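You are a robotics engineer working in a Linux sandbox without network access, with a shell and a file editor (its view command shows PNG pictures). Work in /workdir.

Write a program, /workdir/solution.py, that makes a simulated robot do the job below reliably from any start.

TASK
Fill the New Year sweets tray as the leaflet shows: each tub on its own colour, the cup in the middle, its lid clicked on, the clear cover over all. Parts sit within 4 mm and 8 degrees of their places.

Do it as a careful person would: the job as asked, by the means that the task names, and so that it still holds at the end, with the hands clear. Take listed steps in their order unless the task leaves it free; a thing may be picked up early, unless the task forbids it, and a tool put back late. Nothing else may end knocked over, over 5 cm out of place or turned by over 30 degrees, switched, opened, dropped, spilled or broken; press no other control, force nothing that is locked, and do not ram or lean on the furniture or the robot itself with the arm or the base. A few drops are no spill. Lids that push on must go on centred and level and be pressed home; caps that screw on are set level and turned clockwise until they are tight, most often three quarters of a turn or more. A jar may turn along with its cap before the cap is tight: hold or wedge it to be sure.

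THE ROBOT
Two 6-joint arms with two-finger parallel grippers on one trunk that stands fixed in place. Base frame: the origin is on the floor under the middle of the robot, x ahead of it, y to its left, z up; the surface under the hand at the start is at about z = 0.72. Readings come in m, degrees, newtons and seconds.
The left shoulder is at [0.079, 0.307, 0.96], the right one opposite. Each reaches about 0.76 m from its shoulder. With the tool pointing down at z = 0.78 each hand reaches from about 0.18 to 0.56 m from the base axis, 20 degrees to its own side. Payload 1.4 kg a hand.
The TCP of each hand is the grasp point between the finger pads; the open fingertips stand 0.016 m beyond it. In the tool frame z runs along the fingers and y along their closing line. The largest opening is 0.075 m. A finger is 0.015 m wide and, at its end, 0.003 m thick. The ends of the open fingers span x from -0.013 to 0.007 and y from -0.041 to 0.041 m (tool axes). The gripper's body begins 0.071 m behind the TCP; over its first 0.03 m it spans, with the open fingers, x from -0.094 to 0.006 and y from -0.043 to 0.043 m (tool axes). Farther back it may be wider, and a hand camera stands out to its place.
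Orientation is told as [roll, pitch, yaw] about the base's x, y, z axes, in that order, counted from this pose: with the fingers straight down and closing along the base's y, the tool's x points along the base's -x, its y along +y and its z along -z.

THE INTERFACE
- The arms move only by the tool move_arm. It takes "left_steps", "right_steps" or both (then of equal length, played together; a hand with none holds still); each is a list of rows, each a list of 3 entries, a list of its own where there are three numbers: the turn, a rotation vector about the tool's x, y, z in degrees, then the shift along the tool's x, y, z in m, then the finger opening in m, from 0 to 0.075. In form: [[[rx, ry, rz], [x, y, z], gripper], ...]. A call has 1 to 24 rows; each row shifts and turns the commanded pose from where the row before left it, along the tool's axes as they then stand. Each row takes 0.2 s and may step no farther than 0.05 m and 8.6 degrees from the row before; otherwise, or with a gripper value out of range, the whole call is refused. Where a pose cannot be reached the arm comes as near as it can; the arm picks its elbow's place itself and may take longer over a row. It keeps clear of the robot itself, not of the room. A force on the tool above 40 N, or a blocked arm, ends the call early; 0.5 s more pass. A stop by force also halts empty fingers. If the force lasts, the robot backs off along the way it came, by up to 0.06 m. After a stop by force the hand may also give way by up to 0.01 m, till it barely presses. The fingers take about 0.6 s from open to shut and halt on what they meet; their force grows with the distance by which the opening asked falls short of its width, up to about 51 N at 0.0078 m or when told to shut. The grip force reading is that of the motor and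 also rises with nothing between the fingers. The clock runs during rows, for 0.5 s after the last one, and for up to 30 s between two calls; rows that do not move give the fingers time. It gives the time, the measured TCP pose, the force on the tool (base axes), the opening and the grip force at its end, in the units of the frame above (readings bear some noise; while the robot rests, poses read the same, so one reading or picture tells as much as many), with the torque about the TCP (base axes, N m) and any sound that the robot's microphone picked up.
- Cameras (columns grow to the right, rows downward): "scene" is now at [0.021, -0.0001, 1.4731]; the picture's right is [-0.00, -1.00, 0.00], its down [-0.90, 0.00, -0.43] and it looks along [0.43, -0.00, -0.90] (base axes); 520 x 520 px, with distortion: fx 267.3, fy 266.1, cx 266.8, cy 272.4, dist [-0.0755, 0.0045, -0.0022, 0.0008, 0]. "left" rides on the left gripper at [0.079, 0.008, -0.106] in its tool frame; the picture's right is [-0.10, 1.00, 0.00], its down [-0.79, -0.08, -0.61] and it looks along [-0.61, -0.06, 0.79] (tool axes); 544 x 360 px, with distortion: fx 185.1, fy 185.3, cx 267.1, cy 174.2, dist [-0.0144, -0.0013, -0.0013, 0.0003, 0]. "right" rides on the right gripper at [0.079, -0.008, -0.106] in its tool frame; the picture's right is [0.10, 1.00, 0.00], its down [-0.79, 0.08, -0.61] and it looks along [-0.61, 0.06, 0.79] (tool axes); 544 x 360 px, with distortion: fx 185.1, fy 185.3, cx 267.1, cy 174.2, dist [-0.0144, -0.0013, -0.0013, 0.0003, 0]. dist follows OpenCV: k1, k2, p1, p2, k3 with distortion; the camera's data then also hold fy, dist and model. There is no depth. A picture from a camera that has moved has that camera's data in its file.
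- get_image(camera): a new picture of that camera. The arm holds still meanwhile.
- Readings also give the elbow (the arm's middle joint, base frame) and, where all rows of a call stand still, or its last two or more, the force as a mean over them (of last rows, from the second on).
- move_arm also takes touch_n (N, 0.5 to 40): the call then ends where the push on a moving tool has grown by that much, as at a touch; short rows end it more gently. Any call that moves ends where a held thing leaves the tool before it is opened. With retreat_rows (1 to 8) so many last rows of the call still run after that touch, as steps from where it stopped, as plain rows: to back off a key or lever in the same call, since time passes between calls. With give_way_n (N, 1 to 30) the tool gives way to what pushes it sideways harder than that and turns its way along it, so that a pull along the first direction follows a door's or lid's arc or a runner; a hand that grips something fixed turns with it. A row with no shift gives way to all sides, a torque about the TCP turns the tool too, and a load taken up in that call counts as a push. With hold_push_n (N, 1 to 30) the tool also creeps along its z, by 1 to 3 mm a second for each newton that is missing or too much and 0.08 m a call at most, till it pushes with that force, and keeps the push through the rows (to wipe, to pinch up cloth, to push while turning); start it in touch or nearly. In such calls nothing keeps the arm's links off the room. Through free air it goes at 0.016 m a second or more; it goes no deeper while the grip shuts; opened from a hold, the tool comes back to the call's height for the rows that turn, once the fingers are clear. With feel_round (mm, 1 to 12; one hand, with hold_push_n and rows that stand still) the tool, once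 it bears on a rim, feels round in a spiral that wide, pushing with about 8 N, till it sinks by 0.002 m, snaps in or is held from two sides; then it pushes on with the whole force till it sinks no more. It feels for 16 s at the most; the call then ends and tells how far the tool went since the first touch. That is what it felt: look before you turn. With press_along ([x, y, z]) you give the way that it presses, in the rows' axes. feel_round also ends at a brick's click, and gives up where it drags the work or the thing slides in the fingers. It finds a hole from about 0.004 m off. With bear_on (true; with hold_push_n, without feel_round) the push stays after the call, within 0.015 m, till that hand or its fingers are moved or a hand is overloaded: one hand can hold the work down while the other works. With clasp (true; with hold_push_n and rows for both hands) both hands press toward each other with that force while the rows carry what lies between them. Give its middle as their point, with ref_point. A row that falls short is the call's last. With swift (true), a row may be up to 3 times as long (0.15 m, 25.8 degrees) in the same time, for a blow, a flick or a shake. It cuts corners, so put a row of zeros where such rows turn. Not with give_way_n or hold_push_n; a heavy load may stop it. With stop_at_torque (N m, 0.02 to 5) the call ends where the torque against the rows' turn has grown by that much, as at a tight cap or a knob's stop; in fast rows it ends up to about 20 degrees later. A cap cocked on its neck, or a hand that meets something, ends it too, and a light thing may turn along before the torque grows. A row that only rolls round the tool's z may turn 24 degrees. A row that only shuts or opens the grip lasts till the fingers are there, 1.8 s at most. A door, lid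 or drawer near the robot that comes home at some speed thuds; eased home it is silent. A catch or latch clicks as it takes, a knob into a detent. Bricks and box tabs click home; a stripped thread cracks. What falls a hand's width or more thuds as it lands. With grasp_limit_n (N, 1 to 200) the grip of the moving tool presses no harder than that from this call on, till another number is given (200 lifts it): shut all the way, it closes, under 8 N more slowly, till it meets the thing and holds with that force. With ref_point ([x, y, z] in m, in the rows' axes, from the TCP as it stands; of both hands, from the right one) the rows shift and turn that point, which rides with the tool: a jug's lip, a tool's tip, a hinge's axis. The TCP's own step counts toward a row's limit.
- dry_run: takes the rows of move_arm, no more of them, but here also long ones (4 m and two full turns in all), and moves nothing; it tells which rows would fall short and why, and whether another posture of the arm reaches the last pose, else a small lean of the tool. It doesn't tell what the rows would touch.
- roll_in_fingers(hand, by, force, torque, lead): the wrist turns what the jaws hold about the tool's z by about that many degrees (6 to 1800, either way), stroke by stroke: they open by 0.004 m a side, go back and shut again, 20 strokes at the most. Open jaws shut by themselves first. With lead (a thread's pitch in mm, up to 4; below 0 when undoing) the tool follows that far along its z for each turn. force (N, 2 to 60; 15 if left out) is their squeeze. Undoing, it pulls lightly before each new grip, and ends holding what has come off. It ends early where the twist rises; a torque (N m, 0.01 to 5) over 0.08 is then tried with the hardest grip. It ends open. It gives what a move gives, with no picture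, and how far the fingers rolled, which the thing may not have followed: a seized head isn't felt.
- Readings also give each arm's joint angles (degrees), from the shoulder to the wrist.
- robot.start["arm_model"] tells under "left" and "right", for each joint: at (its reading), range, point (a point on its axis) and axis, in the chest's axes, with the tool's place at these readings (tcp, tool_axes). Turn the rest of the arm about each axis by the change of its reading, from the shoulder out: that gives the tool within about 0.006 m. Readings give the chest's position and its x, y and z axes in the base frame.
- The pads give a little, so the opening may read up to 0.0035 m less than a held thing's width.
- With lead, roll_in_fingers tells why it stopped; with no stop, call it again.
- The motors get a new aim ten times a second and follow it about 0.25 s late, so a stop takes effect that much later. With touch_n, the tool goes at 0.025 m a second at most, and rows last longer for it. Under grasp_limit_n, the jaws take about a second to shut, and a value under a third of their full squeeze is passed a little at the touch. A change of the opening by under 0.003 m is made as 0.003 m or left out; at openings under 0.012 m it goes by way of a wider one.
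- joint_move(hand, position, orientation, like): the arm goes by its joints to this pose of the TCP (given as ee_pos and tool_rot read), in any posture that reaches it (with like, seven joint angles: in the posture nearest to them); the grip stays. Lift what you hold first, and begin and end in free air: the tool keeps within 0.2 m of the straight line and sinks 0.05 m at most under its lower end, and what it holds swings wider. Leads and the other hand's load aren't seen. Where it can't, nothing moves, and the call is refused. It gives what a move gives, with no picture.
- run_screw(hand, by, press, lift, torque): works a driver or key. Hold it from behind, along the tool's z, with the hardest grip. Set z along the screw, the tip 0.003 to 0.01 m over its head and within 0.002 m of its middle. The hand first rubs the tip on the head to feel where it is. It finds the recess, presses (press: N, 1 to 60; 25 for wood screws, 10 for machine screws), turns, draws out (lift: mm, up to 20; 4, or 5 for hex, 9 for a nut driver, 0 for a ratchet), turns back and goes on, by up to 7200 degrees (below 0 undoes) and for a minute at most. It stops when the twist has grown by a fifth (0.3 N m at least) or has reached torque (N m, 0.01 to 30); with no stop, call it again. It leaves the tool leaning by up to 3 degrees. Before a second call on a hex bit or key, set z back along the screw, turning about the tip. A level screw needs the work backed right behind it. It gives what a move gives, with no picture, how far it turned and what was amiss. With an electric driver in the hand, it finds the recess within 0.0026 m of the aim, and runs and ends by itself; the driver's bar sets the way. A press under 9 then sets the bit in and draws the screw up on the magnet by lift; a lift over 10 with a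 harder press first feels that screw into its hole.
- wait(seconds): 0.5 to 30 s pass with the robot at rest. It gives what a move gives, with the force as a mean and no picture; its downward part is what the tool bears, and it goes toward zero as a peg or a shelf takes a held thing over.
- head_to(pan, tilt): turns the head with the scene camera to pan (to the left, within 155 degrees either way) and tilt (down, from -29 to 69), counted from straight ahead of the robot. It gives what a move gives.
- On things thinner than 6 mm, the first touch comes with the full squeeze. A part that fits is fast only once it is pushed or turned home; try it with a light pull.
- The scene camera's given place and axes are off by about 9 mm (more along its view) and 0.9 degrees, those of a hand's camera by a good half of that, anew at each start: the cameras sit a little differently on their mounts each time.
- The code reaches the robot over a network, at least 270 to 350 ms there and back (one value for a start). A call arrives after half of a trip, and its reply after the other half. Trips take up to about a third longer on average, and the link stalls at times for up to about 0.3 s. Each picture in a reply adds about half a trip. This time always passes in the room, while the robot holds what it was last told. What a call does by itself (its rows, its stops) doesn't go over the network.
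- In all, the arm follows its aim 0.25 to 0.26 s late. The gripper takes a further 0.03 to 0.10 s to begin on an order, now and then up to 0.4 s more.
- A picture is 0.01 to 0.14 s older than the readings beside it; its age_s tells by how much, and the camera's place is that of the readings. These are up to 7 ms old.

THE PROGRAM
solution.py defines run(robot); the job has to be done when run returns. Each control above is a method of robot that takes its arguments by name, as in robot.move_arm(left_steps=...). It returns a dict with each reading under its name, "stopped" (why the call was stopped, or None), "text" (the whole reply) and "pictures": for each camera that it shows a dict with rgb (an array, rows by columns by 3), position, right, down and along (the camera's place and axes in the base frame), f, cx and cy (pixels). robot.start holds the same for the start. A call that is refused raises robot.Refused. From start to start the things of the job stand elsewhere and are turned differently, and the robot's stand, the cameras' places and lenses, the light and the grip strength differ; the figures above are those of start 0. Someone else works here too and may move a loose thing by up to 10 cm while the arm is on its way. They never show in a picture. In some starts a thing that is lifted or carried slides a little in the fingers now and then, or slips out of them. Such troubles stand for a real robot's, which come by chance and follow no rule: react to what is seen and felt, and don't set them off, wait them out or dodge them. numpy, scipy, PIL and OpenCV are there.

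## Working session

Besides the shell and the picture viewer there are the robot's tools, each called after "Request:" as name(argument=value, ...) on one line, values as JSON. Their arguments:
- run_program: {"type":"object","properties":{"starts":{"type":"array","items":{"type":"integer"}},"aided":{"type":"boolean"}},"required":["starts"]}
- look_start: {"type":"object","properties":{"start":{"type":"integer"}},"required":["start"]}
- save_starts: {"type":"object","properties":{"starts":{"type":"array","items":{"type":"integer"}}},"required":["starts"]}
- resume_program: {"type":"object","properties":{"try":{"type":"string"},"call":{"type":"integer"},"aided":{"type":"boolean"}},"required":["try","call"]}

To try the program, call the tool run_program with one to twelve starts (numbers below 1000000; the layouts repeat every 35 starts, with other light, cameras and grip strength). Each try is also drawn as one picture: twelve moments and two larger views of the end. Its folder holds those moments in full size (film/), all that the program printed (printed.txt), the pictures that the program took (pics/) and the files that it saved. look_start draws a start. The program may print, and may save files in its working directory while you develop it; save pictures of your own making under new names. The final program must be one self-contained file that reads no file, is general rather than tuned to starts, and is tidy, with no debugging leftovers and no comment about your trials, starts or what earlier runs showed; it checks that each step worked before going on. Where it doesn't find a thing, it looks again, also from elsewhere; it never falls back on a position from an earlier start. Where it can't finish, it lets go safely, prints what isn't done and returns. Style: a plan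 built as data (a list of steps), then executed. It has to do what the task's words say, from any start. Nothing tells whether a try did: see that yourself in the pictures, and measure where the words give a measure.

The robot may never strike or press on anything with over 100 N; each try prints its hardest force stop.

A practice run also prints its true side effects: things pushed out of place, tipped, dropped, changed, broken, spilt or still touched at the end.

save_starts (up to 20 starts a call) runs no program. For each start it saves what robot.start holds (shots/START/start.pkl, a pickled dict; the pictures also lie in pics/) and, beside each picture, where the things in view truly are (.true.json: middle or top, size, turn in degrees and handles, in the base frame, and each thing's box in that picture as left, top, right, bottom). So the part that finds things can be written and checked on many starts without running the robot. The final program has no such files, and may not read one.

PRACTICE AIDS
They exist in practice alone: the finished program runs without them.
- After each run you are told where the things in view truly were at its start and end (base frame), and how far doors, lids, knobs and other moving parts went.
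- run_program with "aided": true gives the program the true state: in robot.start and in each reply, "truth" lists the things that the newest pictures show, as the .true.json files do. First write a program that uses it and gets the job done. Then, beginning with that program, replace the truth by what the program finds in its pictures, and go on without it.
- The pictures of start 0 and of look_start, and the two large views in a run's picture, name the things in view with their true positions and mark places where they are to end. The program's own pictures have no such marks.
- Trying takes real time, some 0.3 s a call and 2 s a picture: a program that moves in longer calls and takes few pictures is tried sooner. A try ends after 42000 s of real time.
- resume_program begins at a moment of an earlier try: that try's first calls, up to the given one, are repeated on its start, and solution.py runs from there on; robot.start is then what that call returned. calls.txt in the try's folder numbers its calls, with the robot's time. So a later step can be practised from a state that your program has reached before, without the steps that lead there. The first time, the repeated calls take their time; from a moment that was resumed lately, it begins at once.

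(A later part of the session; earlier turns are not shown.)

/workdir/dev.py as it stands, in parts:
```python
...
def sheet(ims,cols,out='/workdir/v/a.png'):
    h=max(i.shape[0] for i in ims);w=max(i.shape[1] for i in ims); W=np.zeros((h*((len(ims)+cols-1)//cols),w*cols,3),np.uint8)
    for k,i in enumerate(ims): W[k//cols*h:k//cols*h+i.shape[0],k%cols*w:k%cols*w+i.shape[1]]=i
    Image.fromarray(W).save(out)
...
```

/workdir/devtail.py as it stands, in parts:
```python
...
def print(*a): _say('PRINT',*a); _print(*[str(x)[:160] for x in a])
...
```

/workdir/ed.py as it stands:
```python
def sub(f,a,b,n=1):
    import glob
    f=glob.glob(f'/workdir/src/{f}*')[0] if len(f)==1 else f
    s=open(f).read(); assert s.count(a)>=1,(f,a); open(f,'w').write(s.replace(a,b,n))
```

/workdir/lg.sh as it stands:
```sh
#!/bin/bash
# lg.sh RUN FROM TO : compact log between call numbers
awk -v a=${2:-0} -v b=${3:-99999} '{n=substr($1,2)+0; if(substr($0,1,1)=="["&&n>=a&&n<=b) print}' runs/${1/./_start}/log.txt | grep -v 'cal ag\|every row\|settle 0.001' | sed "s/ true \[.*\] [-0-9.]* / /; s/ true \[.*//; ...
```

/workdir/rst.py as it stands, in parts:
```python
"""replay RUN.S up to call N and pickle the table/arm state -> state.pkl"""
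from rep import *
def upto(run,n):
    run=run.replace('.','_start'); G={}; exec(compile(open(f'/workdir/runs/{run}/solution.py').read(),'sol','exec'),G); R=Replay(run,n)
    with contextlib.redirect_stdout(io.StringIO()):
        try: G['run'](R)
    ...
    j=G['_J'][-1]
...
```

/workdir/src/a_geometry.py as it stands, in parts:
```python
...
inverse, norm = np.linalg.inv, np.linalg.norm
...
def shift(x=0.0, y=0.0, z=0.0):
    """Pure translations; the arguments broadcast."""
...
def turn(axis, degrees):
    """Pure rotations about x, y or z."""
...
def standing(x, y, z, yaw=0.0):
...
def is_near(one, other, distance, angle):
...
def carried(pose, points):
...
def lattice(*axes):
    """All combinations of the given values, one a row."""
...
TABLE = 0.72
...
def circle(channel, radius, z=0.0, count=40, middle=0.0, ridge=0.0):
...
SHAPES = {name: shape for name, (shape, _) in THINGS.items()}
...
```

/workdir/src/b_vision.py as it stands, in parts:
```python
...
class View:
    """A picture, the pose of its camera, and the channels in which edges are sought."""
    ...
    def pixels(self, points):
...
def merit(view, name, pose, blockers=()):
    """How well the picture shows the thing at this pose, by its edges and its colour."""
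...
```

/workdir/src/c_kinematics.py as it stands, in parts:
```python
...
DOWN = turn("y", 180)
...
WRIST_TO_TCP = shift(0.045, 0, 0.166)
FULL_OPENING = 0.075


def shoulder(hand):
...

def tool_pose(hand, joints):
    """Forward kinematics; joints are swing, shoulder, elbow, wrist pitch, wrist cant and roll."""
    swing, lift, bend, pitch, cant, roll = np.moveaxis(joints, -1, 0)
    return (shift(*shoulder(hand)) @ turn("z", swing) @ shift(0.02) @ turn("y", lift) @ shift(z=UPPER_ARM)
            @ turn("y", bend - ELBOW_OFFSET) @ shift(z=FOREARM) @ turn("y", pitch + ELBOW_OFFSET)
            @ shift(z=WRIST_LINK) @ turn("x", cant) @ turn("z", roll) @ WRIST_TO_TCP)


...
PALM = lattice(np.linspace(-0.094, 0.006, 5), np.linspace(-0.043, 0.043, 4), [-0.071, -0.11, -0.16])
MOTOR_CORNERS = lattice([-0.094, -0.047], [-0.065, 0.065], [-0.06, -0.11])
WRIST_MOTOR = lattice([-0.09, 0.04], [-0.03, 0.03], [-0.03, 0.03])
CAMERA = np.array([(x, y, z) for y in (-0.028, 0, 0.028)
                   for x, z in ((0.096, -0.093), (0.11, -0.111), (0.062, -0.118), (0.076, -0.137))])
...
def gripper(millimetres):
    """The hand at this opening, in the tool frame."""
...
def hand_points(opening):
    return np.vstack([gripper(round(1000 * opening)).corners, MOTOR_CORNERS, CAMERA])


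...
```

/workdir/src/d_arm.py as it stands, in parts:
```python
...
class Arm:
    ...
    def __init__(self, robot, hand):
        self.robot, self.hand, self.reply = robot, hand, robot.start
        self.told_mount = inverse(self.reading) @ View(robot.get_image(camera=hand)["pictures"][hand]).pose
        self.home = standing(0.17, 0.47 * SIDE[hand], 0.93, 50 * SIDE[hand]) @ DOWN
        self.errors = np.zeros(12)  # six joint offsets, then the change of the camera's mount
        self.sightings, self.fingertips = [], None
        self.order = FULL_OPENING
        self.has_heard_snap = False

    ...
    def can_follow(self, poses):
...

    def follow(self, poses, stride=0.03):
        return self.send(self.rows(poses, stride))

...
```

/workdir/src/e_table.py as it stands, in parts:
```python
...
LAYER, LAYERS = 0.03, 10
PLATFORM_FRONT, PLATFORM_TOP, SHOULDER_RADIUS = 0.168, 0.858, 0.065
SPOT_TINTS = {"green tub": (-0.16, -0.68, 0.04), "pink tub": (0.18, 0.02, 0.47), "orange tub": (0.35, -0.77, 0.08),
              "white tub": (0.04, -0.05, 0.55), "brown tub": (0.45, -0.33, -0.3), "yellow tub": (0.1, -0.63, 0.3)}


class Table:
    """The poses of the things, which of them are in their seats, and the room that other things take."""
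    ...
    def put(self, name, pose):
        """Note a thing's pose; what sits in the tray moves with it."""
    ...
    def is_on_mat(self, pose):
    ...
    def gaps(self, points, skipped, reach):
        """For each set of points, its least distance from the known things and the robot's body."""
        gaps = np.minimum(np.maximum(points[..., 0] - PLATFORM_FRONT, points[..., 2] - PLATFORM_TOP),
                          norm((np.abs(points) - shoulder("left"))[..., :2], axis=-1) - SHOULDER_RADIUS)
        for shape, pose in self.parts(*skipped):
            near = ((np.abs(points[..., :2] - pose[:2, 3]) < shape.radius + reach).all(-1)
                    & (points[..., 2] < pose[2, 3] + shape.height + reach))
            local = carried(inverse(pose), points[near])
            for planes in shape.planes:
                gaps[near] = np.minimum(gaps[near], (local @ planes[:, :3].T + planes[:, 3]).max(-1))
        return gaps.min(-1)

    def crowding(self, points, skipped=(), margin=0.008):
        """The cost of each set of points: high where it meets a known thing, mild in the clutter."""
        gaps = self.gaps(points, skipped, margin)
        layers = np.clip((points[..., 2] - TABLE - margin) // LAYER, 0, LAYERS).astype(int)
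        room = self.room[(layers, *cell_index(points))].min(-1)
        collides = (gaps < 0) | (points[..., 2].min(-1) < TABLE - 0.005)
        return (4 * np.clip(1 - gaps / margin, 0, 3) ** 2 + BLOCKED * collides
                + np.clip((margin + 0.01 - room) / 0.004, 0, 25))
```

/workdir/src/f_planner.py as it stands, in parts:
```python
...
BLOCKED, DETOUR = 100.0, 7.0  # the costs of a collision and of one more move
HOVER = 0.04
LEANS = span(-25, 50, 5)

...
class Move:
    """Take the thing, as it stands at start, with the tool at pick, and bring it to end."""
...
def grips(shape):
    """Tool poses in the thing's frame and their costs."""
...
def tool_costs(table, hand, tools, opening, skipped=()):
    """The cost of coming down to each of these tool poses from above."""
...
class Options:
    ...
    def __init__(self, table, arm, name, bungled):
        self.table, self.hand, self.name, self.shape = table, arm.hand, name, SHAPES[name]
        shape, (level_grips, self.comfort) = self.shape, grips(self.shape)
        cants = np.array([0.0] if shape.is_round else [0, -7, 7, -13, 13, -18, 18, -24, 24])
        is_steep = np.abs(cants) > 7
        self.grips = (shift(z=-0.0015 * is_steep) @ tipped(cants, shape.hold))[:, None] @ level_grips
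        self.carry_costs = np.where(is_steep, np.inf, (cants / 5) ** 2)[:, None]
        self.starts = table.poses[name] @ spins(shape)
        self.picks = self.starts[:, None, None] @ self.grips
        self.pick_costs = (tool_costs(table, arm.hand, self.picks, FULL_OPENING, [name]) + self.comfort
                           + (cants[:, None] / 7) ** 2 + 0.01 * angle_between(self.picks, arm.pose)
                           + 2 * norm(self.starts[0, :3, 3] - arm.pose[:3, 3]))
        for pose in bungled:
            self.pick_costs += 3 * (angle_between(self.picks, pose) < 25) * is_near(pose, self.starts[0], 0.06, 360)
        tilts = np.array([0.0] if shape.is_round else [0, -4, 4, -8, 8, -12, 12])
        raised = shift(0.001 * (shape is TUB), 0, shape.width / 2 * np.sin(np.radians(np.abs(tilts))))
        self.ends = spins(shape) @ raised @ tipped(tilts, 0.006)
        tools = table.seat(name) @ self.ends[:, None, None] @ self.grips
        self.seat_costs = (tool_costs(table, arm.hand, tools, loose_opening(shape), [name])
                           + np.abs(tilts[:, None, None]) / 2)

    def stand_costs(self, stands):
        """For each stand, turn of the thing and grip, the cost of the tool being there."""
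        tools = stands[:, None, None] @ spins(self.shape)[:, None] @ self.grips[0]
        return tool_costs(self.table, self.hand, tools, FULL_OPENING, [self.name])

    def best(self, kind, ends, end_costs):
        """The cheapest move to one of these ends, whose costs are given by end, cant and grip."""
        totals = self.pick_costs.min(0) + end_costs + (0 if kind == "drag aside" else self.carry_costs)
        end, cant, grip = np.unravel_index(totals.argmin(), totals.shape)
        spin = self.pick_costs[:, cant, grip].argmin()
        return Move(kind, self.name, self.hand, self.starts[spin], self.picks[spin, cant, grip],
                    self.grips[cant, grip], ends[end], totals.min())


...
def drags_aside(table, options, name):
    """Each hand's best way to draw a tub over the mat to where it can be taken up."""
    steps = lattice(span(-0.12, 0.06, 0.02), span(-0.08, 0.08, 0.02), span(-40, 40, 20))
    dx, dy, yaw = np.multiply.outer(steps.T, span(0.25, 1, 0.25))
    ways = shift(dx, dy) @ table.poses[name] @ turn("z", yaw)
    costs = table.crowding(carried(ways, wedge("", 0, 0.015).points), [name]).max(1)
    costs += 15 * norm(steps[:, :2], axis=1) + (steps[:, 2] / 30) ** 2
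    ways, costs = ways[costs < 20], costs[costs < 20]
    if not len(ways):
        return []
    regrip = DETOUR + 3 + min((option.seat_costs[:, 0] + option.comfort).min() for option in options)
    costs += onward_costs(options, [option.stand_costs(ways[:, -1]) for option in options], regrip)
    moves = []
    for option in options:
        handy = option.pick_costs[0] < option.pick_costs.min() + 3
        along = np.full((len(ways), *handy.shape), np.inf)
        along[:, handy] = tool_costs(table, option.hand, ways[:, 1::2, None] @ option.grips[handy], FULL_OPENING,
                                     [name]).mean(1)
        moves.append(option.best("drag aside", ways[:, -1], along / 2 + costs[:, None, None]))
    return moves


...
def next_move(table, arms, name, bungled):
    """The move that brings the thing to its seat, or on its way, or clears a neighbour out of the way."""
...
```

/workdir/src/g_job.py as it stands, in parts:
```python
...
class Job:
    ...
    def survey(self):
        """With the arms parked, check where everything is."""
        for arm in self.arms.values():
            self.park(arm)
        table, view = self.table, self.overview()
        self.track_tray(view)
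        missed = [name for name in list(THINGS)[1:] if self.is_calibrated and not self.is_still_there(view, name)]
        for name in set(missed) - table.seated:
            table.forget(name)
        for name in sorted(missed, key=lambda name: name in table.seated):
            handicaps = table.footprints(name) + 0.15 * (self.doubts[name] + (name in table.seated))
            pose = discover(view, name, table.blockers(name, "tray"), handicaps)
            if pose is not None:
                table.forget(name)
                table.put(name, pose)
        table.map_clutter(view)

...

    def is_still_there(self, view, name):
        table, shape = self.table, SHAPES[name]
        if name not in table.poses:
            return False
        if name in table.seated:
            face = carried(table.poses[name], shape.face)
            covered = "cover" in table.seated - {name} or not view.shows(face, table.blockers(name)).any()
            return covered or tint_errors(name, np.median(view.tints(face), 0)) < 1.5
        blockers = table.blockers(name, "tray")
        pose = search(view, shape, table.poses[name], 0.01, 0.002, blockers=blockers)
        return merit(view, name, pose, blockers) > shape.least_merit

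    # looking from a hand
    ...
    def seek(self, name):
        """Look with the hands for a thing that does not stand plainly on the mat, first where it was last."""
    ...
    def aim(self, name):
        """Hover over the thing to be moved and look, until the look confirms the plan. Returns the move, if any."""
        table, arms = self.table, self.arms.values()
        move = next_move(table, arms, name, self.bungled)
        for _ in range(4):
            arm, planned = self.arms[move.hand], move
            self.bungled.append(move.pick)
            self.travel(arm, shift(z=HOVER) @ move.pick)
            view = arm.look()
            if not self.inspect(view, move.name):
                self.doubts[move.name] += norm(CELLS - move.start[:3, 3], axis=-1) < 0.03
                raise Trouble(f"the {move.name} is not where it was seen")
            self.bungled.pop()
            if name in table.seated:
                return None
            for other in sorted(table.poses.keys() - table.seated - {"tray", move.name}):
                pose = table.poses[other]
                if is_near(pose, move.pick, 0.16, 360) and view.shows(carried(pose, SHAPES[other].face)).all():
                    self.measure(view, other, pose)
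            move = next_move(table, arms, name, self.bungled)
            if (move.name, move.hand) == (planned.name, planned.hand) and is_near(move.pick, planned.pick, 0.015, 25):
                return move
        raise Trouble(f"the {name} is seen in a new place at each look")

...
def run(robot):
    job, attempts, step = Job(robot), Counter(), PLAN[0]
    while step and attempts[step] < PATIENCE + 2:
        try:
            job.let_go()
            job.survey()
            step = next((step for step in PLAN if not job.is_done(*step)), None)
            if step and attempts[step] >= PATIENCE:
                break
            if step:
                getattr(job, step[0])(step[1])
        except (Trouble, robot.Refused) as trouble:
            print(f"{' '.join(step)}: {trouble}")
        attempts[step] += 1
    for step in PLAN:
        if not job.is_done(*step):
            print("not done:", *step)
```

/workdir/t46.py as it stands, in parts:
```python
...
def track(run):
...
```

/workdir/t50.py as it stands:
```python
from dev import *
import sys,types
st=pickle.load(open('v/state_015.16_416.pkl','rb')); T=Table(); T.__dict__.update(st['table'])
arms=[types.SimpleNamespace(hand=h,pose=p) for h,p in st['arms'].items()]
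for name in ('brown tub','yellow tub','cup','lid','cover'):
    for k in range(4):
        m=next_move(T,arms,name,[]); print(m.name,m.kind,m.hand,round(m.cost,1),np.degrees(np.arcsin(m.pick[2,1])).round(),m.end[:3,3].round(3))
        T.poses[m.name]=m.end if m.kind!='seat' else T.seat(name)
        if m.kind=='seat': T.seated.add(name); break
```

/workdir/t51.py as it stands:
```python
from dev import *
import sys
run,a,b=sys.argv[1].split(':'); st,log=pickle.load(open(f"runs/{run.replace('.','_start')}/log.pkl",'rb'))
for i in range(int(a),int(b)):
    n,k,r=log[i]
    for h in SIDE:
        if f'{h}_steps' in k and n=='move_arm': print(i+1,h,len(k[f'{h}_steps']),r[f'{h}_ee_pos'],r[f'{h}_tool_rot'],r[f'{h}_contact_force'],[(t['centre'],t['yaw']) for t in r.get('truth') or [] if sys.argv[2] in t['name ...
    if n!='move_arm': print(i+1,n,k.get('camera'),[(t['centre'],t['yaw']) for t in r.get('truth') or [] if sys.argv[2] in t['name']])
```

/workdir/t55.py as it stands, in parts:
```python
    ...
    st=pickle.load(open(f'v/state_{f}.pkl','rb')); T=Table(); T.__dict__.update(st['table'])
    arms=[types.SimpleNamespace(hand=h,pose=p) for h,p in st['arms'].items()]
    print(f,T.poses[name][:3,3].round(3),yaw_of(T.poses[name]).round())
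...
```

```bash
cd /workdir && ./lg.sh 018.37 455 535 | grep -v ' tray \|measure .* tub' | cut -c1-130; python t51.py 018.37:478:490 'gold cup' | cut -c1-150; ./lg.sh 018.46 425 475 | grep -v ' tray \|measure .* tub' | cut -c1-130;  python t51.py 018.46:436:447 'gold cup' | cut -c1-150; python - <<'E'
import pickle,glob
n=0
for f in sorted(glob.glob('runs/01[578]*/log.pkl')):
    st,log=pickle.load(open(f,'rb'))
    for nme,k,r in log:
        if nme=='dry_run':
            x={a:b for a,b in r.items() if a not in('truth','pictures','text')}
            if n==0: print(str(x)[:500]); n=1
            if any('fall short' in a for a in x) and n<4: print(f,str(x)[:600]); n+=1
    if n>=4: break
E
```

```text
[457]    sink [1.0,0.2,0.5,-0.1,-0.1,-0.0] [-0.2,-0.2,0.1]
[461]  measure cup True 0.86 err [5.5,0.2,1.3] yaw 0.0 tilt 0.5/0 off [0.6,1.0,0.5,0.0,-0.6,-0.4]
[466] == survey t None cpu 73 seated 7 missing []
[466] plan lid seat left lean 25 cant -0 tilt 0 cost 16.9 
[472]  measure lid True 0.8 err [5.4,0.5,1.7] yaw 0.0 tilt 0.2/0 
[472] plan lid seat left lean -20 cant 0 tilt 0 cost 15.3 
[478]  measure lid True 1.0 err [5.3,0.9,0.8] yaw 0.0 tilt 0.0/0 
[478]  measure cover True 0.66 err [4.1,1.3,0.8] yaw 0.0 tilt 0.6/0 
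[478] plan lid seat left lean -20 cant -0 tilt 0 cost 14.1 
[489]    sink [1.1,0.6,5.8,0.4,-0.1,-0.1] [-1.3,0.1,6.7]
[489] PRINT place lid: the fingers do not get down beside the lid
[496] == survey t None cpu 76 seated 7 missing []
[496] plan lid seat left lean 25 cant 0 tilt 0 cost 17.1 
[501]  measure lid True 0.64 err [7.3,-0.4,0.5] yaw 0.0 tilt 0.1/0 
[501] plan lid seat left lean 25 cant -0 tilt 0 cost 15.9 
[510]    sink [0.7,1.9,1.1,0.1,-0.2,0.1] [4.8,-1.4,-1.3]
[511]    shut 0.056 10.9
[518]  grip 0.94 err [6.6,-0.2,-0.6] yaw 0.0 tilt 1.3/0 slid [-0.2,-0.3,0.2,1.7,-0.4,-0.0]
[527]    sink [0.7,-0.8,0.8,-0.2,-0.3,-0.0] [1.2,-0.5,1.0]
[532]  measure lid True 0.79 err [5.8,1.4,0.8] yaw 0.0 tilt 0.2/0 off [-0.3,-1.3,1.5,0.0,-0.3,-0.1]
479 left 1 [0.5977, 0.2464, 0.7693] [-2.2, 19.5, -123.3] [0.1, -0.2, 2.0] [([0.595, 0.248, 0.725], 180.0)]
480 left 1 [0.5985, 0.244, 0.7642] [-2.0, 19.5, -123.4] [-0.6, 0.5, 0.5] [([0.595, 0.248, 0.725], 180.0)]
481 left 1 [0.5988, 0.2449, 0.7605] [-1.7, 19.6, -123.2] [1.4, -0.8, 0.9] [([0.595, 0.248, 0.725], 180.0)]
482 left 1 [0.5979, 0.2446, 0.7543] [-1.9, 19.6, -123.4] [-1.5, 1.0, 0.7] [([0.595, 0.248, 0.725], 180.0)]
483 left 1 [0.5964, 0.2447, 0.75] [-2.0, 19.4, -123.4] [-5.0, 1.9, 1.0] [([0.595, 0.248, 0.725], 180.0)]
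484 left 1 [0.5966, 0.2456, 0.7472] [-2.0, 19.5, -123.3] [0.3, 0.4, 1.2] [([0.595, 0.248, 0.725], 180.0)]
485 left 1 [0.5969, 0.2457, 0.7446] [-2.1, 19.6, -123.2] [-7.8, 2.8, 2.6] [([0.595, 0.248, 0.725], 180.0)]
486 left 1 [0.5976, 0.2456, 0.7445] [-2.2, 19.6, -123.2] [-4.9, 1.3, 2.7] [([0.595, 0.248, 0.725], 180.0)]
487 left 1 [0.5978, 0.2451, 0.7444] [-2.1, 19.7, -123.2] [-1.9, -0.2, 5.1] [([0.595, 0.248, 0.725], 180.0)]
488 left 1 [0.5982, 0.246, 0.7444] [-2.1, 19.8, -123.3] [-1.1, 0.7, 7.0] [([0.595, 0.248, 0.725], 180.0)]
489 left 1 [0.5983, 0.246, 0.7443] [-2.1, 19.9, -123.3] [-1.3, 0.1, 6.7] [([0.595, 0.248, 0.725], 180.0)]
490 left 2 [0.5931, 0.2477, 0.7563] [-2.9, 19.7, -123.7] [2.4, -0.9, -1.2] [([0.595, 0.248, 0.725], 180.0)]
[428] == survey t None cpu 110 seated 7 missing []
[428] plan lid seat left lean -15 cant -0 tilt 0 cost 14.9 
[434]  measure lid True 1.0 err [-5.1,-5.5,0.9] yaw 0.0 tilt 0.0/0 
[434] plan lid seat left lean -20 cant 0 tilt 0 cost 12.0 
[446]    sink [0.1,-0.3,4.7,0.3,0.3,-0.2] [-2.5,1.9,6.7]
[446] PRINT place lid: the fingers do not get down beside the lid
[453] == survey t None cpu 112 seated 7 missing []
[453] plan lid seat left lean -20 cant 0 tilt 0 cost 17.6 
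[459]  measure lid True 1.0 err [-4.6,-4.6,0.2] yaw 0.0 tilt 0.0/0 
[459] plan lid seat left lean -15 cant -0 tilt 0 cost 15.4 
[469]    sink [-1.3,0.5,0.8,-0.1,-0.1,0.0] [3.0,-0.7,0.8]
[470]    shut 0.056 12.6
437 left 1 [0.5468, 0.1402, 0.7681] [-0.1, 19.9, -123.1] [2.8, -2.5, -1.3] [([0.545, 0.148, 0.725], 180.0)]
438 left 1 [0.5478, 0.1376, 0.7635] [0.4, 19.9, -123.0] [5.6, -4.2, -1.3] [([0.545, 0.148, 0.725], 180.0)]
439 left 1 [0.5475, 0.1386, 0.7607] [0.4, 19.8, -122.9] [-5.3, 3.2, 0.3] [([0.545, 0.148, 0.725], 180.0)]
440 left 1 [0.5472, 0.138, 0.7564] [0.3, 19.9, -123.0] [-0.8, -0.7, 0.9] [([0.545, 0.148, 0.725], 180.0)]
441 left 1 [0.5452, 0.1378, 0.7521] [-0.1, 19.8, -123.2] [-1.2, 1.1, 1.1] [([0.545, 0.148, 0.725], 180.0)]
442 left 1 [0.5458, 0.1389, 0.7483] [-0.2, 19.7, -123.2] [-5.4, 3.3, 0.0] [([0.545, 0.148, 0.725], 180.0)]
443 left 1 [0.5471, 0.139, 0.7489] [0.1, 19.7, -123.0] [4.4, -2.5, 1.6] [([0.545, 0.148, 0.725], 180.0)]
444 left 1 [0.5465, 0.1375, 0.7482] [0.0, 19.7, -123.2] [-1.2, 0.0, 4.7] [([0.545, 0.148, 0.725], 180.0)]
445 left 1 [0.5466, 0.1376, 0.7479] [0.0, 19.7, -123.2] [-1.7, 0.5, 5.2] [([0.545, 0.148, 0.725], 180.0)]
446 left 1 [0.5467, 0.1378, 0.7475] [-0.2, 19.7, -123.3] [-2.5, 1.9, 6.7] [([0.545, 0.148, 0.725], 180.0)]
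447 left 2 [0.5453, 0.14, 0.7638] [-0.6, 19.7, -123.4] [3.5, -2.3, -1.8] [([0.545, 0.148, 0.725], 180.0)]
{'stopped': None, 'every row is in reach': ''}
runs/015_start16/log.pkl {'stopped': None, 'right hand would fall short': "row 1 (row 1: the arm can't take that pose from this posture; short by 0.037 m and 0.0 degrees; another posture of the arm reaches the last pose)"}
```

```bash
cd /workdir && (OMP_NUM_THREADS=1 timeout 550 python rst.py 018.37 489 & OMP_NUM_THREADS=1 timeout 550 python rst.py 018.46 446; wait); cat > t58.py <<'E'
from dev import *
for f in ('018.37_489','018.46_446'):
    st=pickle.load(open(f'v/state_{f}.pkl','rb')); T=Table(); T.__dict__.update(st['table']); P=st['arms']['left']
    print(f,P[:3,3].round(4),T.poses['lid'][:3,3].round(4))
    for n,p in T.poses.items():
        if n=='lid': continue
        S=SHAPES[n]; out=[]
        for sol in S.solids:
            H=ConvexHull(sol); V=np.vstack([np.linspace(sol[a],sol[b],8) for t in H.simplices for a,b in ((t[0],t[1]),(t[1],t[2]),(t[0],t[2]))])
            L=carried(inverse(P)@p,V); L=L[(np.abs(L[:,1])<.075)&(L[:,0]>-.1)&(L[:,0]<.012)]
            if len(L) and L[:,2].min()<-.02: out.append((L[L[:,2].argmin()]*1e3).round().tolist())
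        if out: print('  ',n,out,'gap',T.gaps(carried(P,hand_points(.075)),[k for k in T.poses if k!=n],.05).round(4))
E
python t58.py; python - <<'E'
from dev import *
st,log=pickle.load(open('runs/018_start37/log.pkl','rb')); r=log[477][2]; v=View(r['pictures']['left'])
roll,pitch,yaw=r['left_tool_rot']; P=standing(*r['left_ee_pos'],yaw)@turn('y',pitch)@turn('x',roll)@DOWN
im=cv2.resize(v.picture['rgb'],None,fx=2.6,fy=2.6,interpolation=cv2.INTER_CUBIC); im=np.clip(255*(im/255.)**.6,0,255).astype(np.uint8)
for pts,c in ((gripper(75).corners,(0,255,255)),(MOTOR_CORNERS,(255,0,0))):
    for u in v.pixels(carried(P,pts)): cv2.circle(im,tuple(int(a) for a in (u+.5)*2.6),3,c,-1)
sheet([im],1)
E
```

```text
018.37_489 [0.601  0.2488 0.7474] [0.6003 0.2489 0.7203]
   tray [[-99.0, 68.0, -29.0]] gap 0.021
   cover [[-1.0, -75.0, -32.0]] gap 0.0085
   green tub [[-99.0, -9.0, -52.0]] gap 0.0111
   pink tub [[-99.0, 49.0, -52.0]] gap 0.0092
   yellow tub [[-99.0, -51.0, -52.0]] gap 0.0092
018.46_446 [0.5397 0.1416 0.7464] [0.5399 0.1425 0.7204]
   tray [[-100.0, 70.0, -31.0]] gap 0.0186
   cover [[2.0, -74.0, -31.0]] gap 0.0098
   green tub [[-98.0, 42.0, -53.0]] gap 0.0103
   pink tub [[-99.0, 66.0, -54.0]] gap 0.0077
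   brown tub [[-100.0, -71.0, -52.0]] gap 0.009
   yellow tub [[-99.0, -23.0, -53.0]] gap 0.009Traceback (most recent call last):
  File "<stdin>", line 3, in <module>
KeyError: 'left_tool_rot'
```

View /workdir/v/a.png

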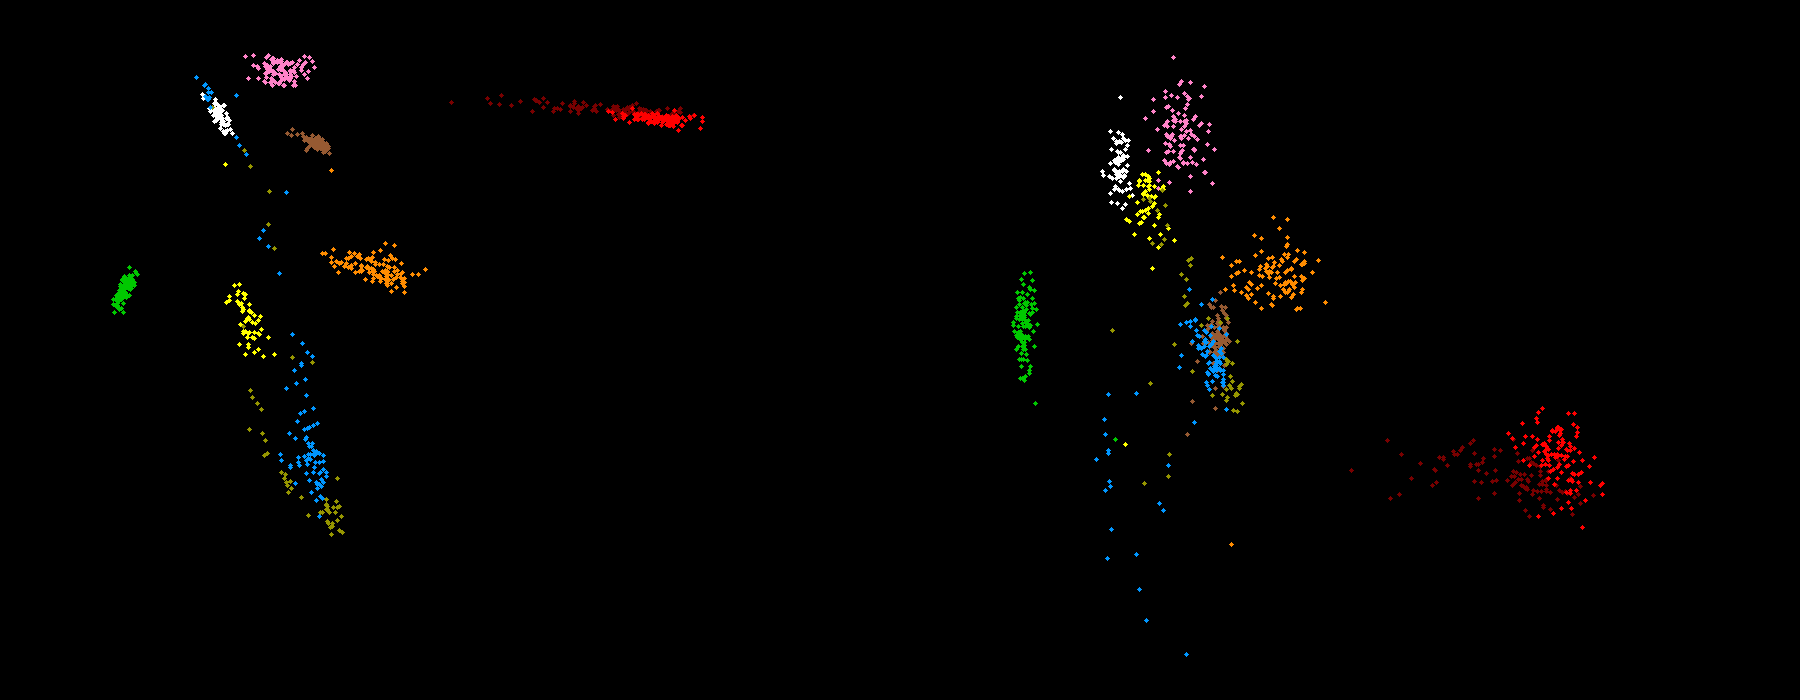

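```bash
cd /workdir && python - <<'E'
from ed import sub
sub('c','MOTOR_CORNERS = lattice([-0.094, -0.047], [-0.065, 0.065], [-0.06, -0.11])','FINGER_ROOTS = lattice([-0.094, -0.047], np.linspace(-0.065, 0.065, 4), [-0.05, -0.11])')
sub('c','.corners, MOTOR_CORNERS, CAMERA]','.corners, FINGER_ROOTS, CAMERA]')
sub('c','''FULL_OPENING = 0.075
''','''PLATFORM_FRONT, PLATFORM_TOP, SHOULDER_RADIUS = 0.168, 0.858, 0.065
FULL_OPENING = 0.075
HOVER = 0.04  # the height from which a hand looks at a thing before it comes down
''')
sub('f','HOVER = 0.04\n','')
sub('e','PLATFORM_FRONT, PLATFORM_TOP, SHOULDER_RADIUS = 0.168, 0.858, 0.065\n','')
sub('c','''def tool_pose(hand, joints):''','''def body_gaps(points):
    """For each set of points, its least distance from the robot's platform and shoulders."""
    return np.minimum(np.maximum(points[..., 0] - PLATFORM_FRONT, points[..., 2] - PLATFORM_TOP),
                      norm((np.abs(points) - shoulder("left"))[..., :2], axis=-1) - SHOULDER_RADIUS).min(-1)


def tool_pose(hand, joints):''')
sub('e','''        """For each set of points, its least distance from the known things and the robot's body."""
        gaps = np.minimum(np.maximum(points[..., 0] - PLATFORM_FRONT, points[..., 2] - PLATFORM_TOP),
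                          norm((np.abs(points) - shoulder("left"))[..., :2], axis=-1) - SHOULDER_RADIUS)
''','''        """For each set of points, its least distance from the known things, up to reach."""
        gaps = np.full(points.shape[:-1], reach)
''')
sub('e','''        """The cost of each set of points: high where it meets a known thing, mild in the clutter."""
        gaps = self.gaps(points, skipped, margin)
''','''        """The cost of each set of points: high where it meets a known thing, milder at the body and in the clutter."""
        gaps, to_body = self.gaps(points, skipped, margin), body_gaps(points) - margin
''')
sub('e','''        collides = (gaps < 0) | (points[..., 2].min(-1) < TABLE - 0.005)
        return (4 * np.clip(1 - gaps / margin, 0, 3) ** 2 + BLOCKED * collides
                + np.clip((margin + 0.01 - room) / 0.004, 0, 25))''','''        collides = (gaps < 0) | (to_body < -0.025) | (points[..., 2].min(-1) < TABLE - 0.005)
        return (BLOCKED * collides + 4 * np.clip(1 - gaps / margin, 0, 3) ** 2
                + np.clip((0.012 - to_body) / 0.007, 0, 6) ** 2 + np.clip((margin + 0.01 - room) / 0.004, 0, 25))''')
sub('d','''        self.order = FULL_OPENING
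''','''        self.refusals = []  # poses that the robot has said it would not reach
        self.order = FULL_OPENING
''')
sub('d','''    def follow(self, poses, stride=0.03):''','''    def refuses(self, pose):
        """Whether the hand is known not to get down to the pose; from close by, a dry run tells."""
        if is_near(self.pose, pose, 0.07, 40) and not self.can_follow(shift(z=[HOVER, 0]) @ pose):
            self.refusals.append(pose)
        return any(is_near(pose, refused, 0.012, 2) for refused in self.refusals)

    def follow(self, poses, stride=0.03):''')
sub('f','''self.table, self.hand, self.name, self.shape = table, arm.hand, name, SHAPES[name]''','''self.table, self.arm, self.name, self.shape = table, arm, name, SHAPES[name]''')
sub('f','tool_costs(self.table, self.hand, tools','tool_costs(self.table, self.arm.hand, tools')
sub('f','''        totals = self.pick_costs.min(0) + end_costs + (0 if kind == "drag aside" else self.carry_costs)
        end, cant, grip = np.unravel_index(totals.argmin(), totals.shape)
        spin = self.pick_costs[:, cant, grip].argmin()
        return Move(kind, self.name, self.hand, self.starts[spin], self.picks[spin, cant, grip],
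                    self.grips[cant, grip], ends[end], totals.min())
''','''        while True:
            totals = self.pick_costs.min(0) + end_costs + (0 if kind == "drag aside" else self.carry_costs)
            end, cant, grip = np.unravel_index(totals.argmin(), totals.shape)
            spin = self.pick_costs[:, cant, grip].argmin()
            if totals.min() >= BLOCKED or not self.arm.refuses(self.picks[spin, cant, grip]):
                return Move(kind, self.name, self.arm.hand, self.starts[spin], self.picks[spin, cant, grip],
                            self.grips[cant, grip], ends[end], totals.min())
            self.pick_costs[spin, cant, grip] = np.inf
''')
sub('f','''        handy = option.pick_costs[0] < option.pick_costs.min() + 3
        along = np.full((len(ways), *handy.shape), np.inf)
        along[:, handy] = tool_costs(table, option.hand, ways[:, 1::2, None] @ option.grips[handy], FULL_OPENING,
                                     [name]).mean(1)
''','''        handy = option.pick_costs[0] < np.sort(option.pick_costs, None)[20]
        along = np.full((len(ways), *handy.shape), np.inf)
        along[:, handy] = tool_costs(table, option.arm.hand, ways[:, 1::2, None] @ option.grips[handy], FULL_OPENING,
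                                     [name]).mean(1)
''')
sub('g','''        move = next_move(table, arms, name, self.bungled)
        for _ in range(4):''','''        try:
            move = next_move(table, arms, name, self.bungled)
        except Trouble:  # the head's sighting may have been too rough
            self.seek(name)
            move = next_move(table, arms, name, self.bungled)
        for _ in range(5):''')
sub('g','not self.is_still_there(view, name)]','not self.track(view, name)]')
sub('g','''    def is_still_there(self, view, name):
''','''    def track(self, view, name):
        """Follow a known thing in the head's view. Returns whether it is still there."""
''')
sub('g','''        return merit(view, name, pose, blockers) > shape.least_merit
''','''        if merit(view, name, pose, blockers) < shape.least_merit:
            return False
        if table.is_on_mat(pose):
            table.put(name, pose)
        return True
''')
sub('g','''        except (Trouble, robot.Refused) as trouble:
''','''        except (Trouble, robot.Refused, LookupError, ValueError) as trouble:
''')
E
for f in t12.py t50.py t52.py t53.py t55.py; do sed -i 's/types.SimpleNamespace(hand=h,/types.SimpleNamespace(refuses=lambda p:False,hand=h,/' $f; done
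OMP_NUM_THREADS=1 python t55.py 'orange tub' 018.47_193 018.69_200 | cut -c1-140; OMP_NUM_THREADS=1 python t53.py 018.37_489 018.46_446 | cut -c1-120; OMP_NUM_THREADS=1 timeout 500 python t12.py | grep 'FAIL\|~\|^12 \|^34 ' | cut -c1-260
```

```text
018.47_193 [ 0.197 -0.183  0.722] -131.0
  left cant 5 flip 0 lean -5.0 cost 26.2 room 56.0 gap 30.0 30.0 strain 4.0 [-66.  74.  40.  62.  19. -24.]
  left cant 3 flip 0 lean 0.0 cost 27.3 room 75.0 gap 30.0 30.0 strain 2.1 [-68.  69.  49.  56.  12. -27.]
  left cant 7 flip 0 lean -5.0 cost 30.5 room 51.0 gap 30.0 30.0 strain 2.0 [-64.  71.  49.  56.  24. -23.]
  left cant 1 flip 0 lean 0.0 cost 30.5 room 86.0 gap 30.0 30.0 strain 4.8 [-70.  74.  38.  64.   6. -29.]
  left cant 5 flip 0 lean 0.0 cost 33.0 room 70.0 gap 30.0 30.0 strain 1.3 [-66.  66.  56.  50.  16. -26.]
  right cant 1 flip 0 lean -10.0 cost 15.9 room 71.0 gap 30.0 30.0 strain 0.0 [ 23.  21. 144.  26.  -6.  64.]
  right cant 3 flip 0 lean -5.0 cost 16.8 room 94.0 gap 30.0 30.0 strain 0.0 [ 28.  23. 140.  31.  -0.  69.]
  right cant 1 flip 0 lean -15.0 cost 17.0 room 51.0 gap 30.0 30.0 strain 0.0 [ 19.  24. 142.  28. -10.  60.]
  right cant 3 flip 0 lean -10.0 cost 17.7 room 75.0 gap 30.0 30.0 strain 0.0 [ 25.  25. 138.  32.  -4.  66.]
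  right cant 0 flip 0 lean -15.0 cost 18.0 room 50.0 gap 30.0 30.0 strain 0.3 [ 17.  20. 148.  21. -13.  57.]
lift aside right 24.93243248574605
018.69_200 [ 0.2  -0.32  0.72] 23.0
  right cant 6 flip 1 lean 0.0 cost 21.9 room 50.0 gap 30.0 30.0 strain 0.0 [-10.  21. 145.  30.  10.  59.]
  right cant 6 flip 1 lean -5.0 cost 22.2 room 26.0 gap 30.0 30.0 strain 0.0 [-13.  24. 142.  32.   7.  56.]
  right cant 4 flip 1 lean -10.0 cost 22.5 room 14.0 gap 30.0 30.0 strain 0.0 [-19.  23. 144.  30.   1.  50.]
  right cant 6 flip 1 lean -10.0 cost 22.5 room 20.0 gap 30.0 30.0 strain 0.0 [-16.  26. 140.  34.   4.  53.]
  right cant 4 flip 1 lean -15.0 cost 23.6 room 8.0 gap 30.0 30.0 strain 0.0 [-22.  27. 141.  33.  -2.  47.]
drag aside right 31.513090152565162
018.37_489 [0.6   0.249 0.72 ] clutter front [np.float64(0.648), np.float64(0.648), np.float64(0.648)]
  left yaw -120 lean -15.0 tot 15.9 room -28.0 gap 4.0 strain 1.5 seat 0.5
  left yaw -30 lean 25.0 tot 17.8 room -42.0 gap 5.0 strain 0.0 seat 0.6
  left yaw -15 lean 25.0 tot 17.5 room -36.0 gap 3.0 strain 0.0 seat 0.6
018.46_446 [0.54  0.143 0.72 ] clutter front [np.float64(0.588), np.float64(0.588), np.float64(0.588)]
  left yaw -120 lean -10.0 tot 13.4 room -28.0 gap 5.0 strain 0.0 seat 0.5
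  left yaw -105 lean -5.0 tot 15.4 room -36.0 gap 7.0 strain 0.7 seat 0.6
2 gr:l35(7) pi:l5t8(7) or*:r-15(10) or:l15(2) wh:r30t8(7) br~:r25c-13(16)[-10,2,0] br:l20(3) ye*:r10c7(22) ye:l10(3) cu:l25(4) li:l-15(12) co:l5(1) 5s
3 gr:l35(7) pi:l35t4(6) or:r20(3) wh:r20(2) br~:r-5c-13(19)[-6,0,20] br:r25(2) ye:l10(3) cu:l-10(5) li:l-10(3) co:l5(1) 3s
5 gr:r5t12(10) pi:r35(5) or*:r5(9) or:r10(3) wh:r10(2) br~:r25c18(23)[-8,0,0] br:r10(1) ye~:r5c18(20)[-8,2,0] ye:r20(3) cu:r25(4) li:l35(13) co:l30(2) 5s
6 gr:r5t8(12) pi:r40(7) or*:r10(8) or:r10(3) wh:r10(2) br:r0(22) ye~:r20c13(14)[-6,4,0] ye:r20(3) cu:r25(5) li:l-15(14) co:l15(1) 5s
7 gr*:r-5c7(27) gr:l35(7) pi:r30(7) or:r10(2) wh:r10(1) br:r10(4) ye~:r-15c-13(16)[6,2,0] ye:r30(3) cu:l25(4) li:l-10(11) co:l5(1) 4s
9 gr:r20t12(10) pi:r35(6) or*:r5(8) or:r10(3) wh:r10(1) br~:r-5c13(22)[-8,-4,0] br:r5(2) ye~:r25c18(22)[-8,0,-20] ye:r20(3) cu:r25(4) li:l25(20) co:l30(2) 4s
10 gr*:r-10(13) gr:l35(6) pi:l30t8(9) or:r25(3) wh:r-5t4(4) br~:r5c-13(15)[-8,4,0] br:l25(3) ye*:r-20c7(27) ye:l10(3) cu:l10(5) li:l5(1) co:l5(1) 5s
11 gr~:r20c-18(26)[-8,2,20] gr:l35(7) pi:l20c-7t4(12) or:r10(2) wh:r10(2) br:r10(2) ye*:r45(17) ye:l10(3) cu:r-20(5) li:l-15(12) co:l5(1) 5s
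12 gr*:l-10(14) gr:l35(8) pi:l-15(3) or*:r-15(10) or:l10(2) wh:r30(3) br:l35c7(13) ye*:r40c-7(19) ye:l10(2) cu:l25(4) li:l30(8) co:l5(1) 4s
13 gr:r20c7t12(17) pi:r25t8(11) or:r20(2) wh:r10(1) br*:r10(8) br:r15(1) ye~:r30c18(24)[-10,2,-20] ye:r30(4) cu:r25(4) li:r25(3) co:l40(5) 3s
15 gr:l35(7) pi:l40(7) or:r25(3) wh*:r30c-7(13) wh:l10(2) br~:r5c-18(24)[-8,6,0] br:l20(3) ye*:l-5(10) ye:l10(2) cu:l20(4) li:l5(1) co:l5(1) 4s
16 gr*:r-15c7(17) gr:l35(6) pi:l45c-7t12(24) or:r40(7) wh*:r5(8) wh:l10(3) br~:r35c-24(34)[-12,2,20] br:l30(4) ye~:r0c24(38)[-12,-2,0] ye*:r5(9) ye:l15(3) cu:l25(4) li:l25(16) co:l20(1) 7s
19 gr*:r10(13) gr:l35(7) pi~:l-20c-13(24)[6,-4,0] pi:l30t4(7) or:r15(1) wh:r5(2) br~:r20c-18(24)[-8,-4,20] br:r20(2) ye*:r0c7(24) ye:l10(3) cu:l20(4) li:l-15(12) co:l5(1) 7s
20 gr:l35c7(10) pi:r35t4(10) or*:r10(9) or:l25(4) wh:r20t4(5) br~:r15c-18(21)[-8,-6,20] br:r30(3) ye*:r-25c7(19) ye:l10(2) cu:l25(4) li:l30(7) co:l15(1) 5s
22 gr*:r5(14) gr:l35(9) pi:r35t4(8) or*:l5(9) or:l20(3) wh:r10t4(5) br~:r5c-18(25)[-8,-2,20] br:r30(3) ye*:r-5c7(26) ye:l10(3) cu:l25(4) li:l25(9) co:l15(1) 5s
23 gr:r5t12(8) pi:r25(7) or:r10(1) wh:r5(2) br:r30(5) ye~:r10c-18(24)[-8,2,0] ye:r20(3) cu:r20(5) li:l25(21) co:l30(2) 3s
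27 gr:l35c7(11) pi*:r10(13) pi:r35t4(6) or*:r5(9) or:l20(3) wh:r35(9) br~:r0c-18(22)[-10,0,0] br:r30(4) ye:l30(5) cu:l15(4) li:l25(13) co:l15(1) 4s
28 gr*:r5c7(19) gr:l35(6) pi*:r10(13) pi:r35(7) or:r20(2) wh:r10(2) br:l10(2) ye~:r15c18(26)[-10,2,0] ye:r35(6) cu:r25(4) li:l20(2) co:l20(1) 4s
29 gr*:r10(12) gr:l35(6) pi:r30(6) or:r10(1) wh:r10(1) br~:r5c13(19)[-6,-4,0] br:r15(2) ye:r30c-7t4(22) cu:r25(4) li:l25(3) co:l25(2) 4s
33 gr:l35(7) pi:l5t8(6) or:r35(4) wh:r30t8(8) br~:r15c-18(22)[-12,6,0] br:l20(3) ye~:r-5c-13(22)[-12,8,20] ye:l30(4) cu:l25(4) li:l25(7) co:l5(1) 4s
34 gr:r-5t4(5) pi*:r-5(13) pi:r40(6) or~:r-15c-13(21)[6,0,-20] or:r15(3) wh:r10(2) br:r0(21) ye:r25c-7(20) cu:r20(4) li:l25(10) co:l25(2) 6s
```

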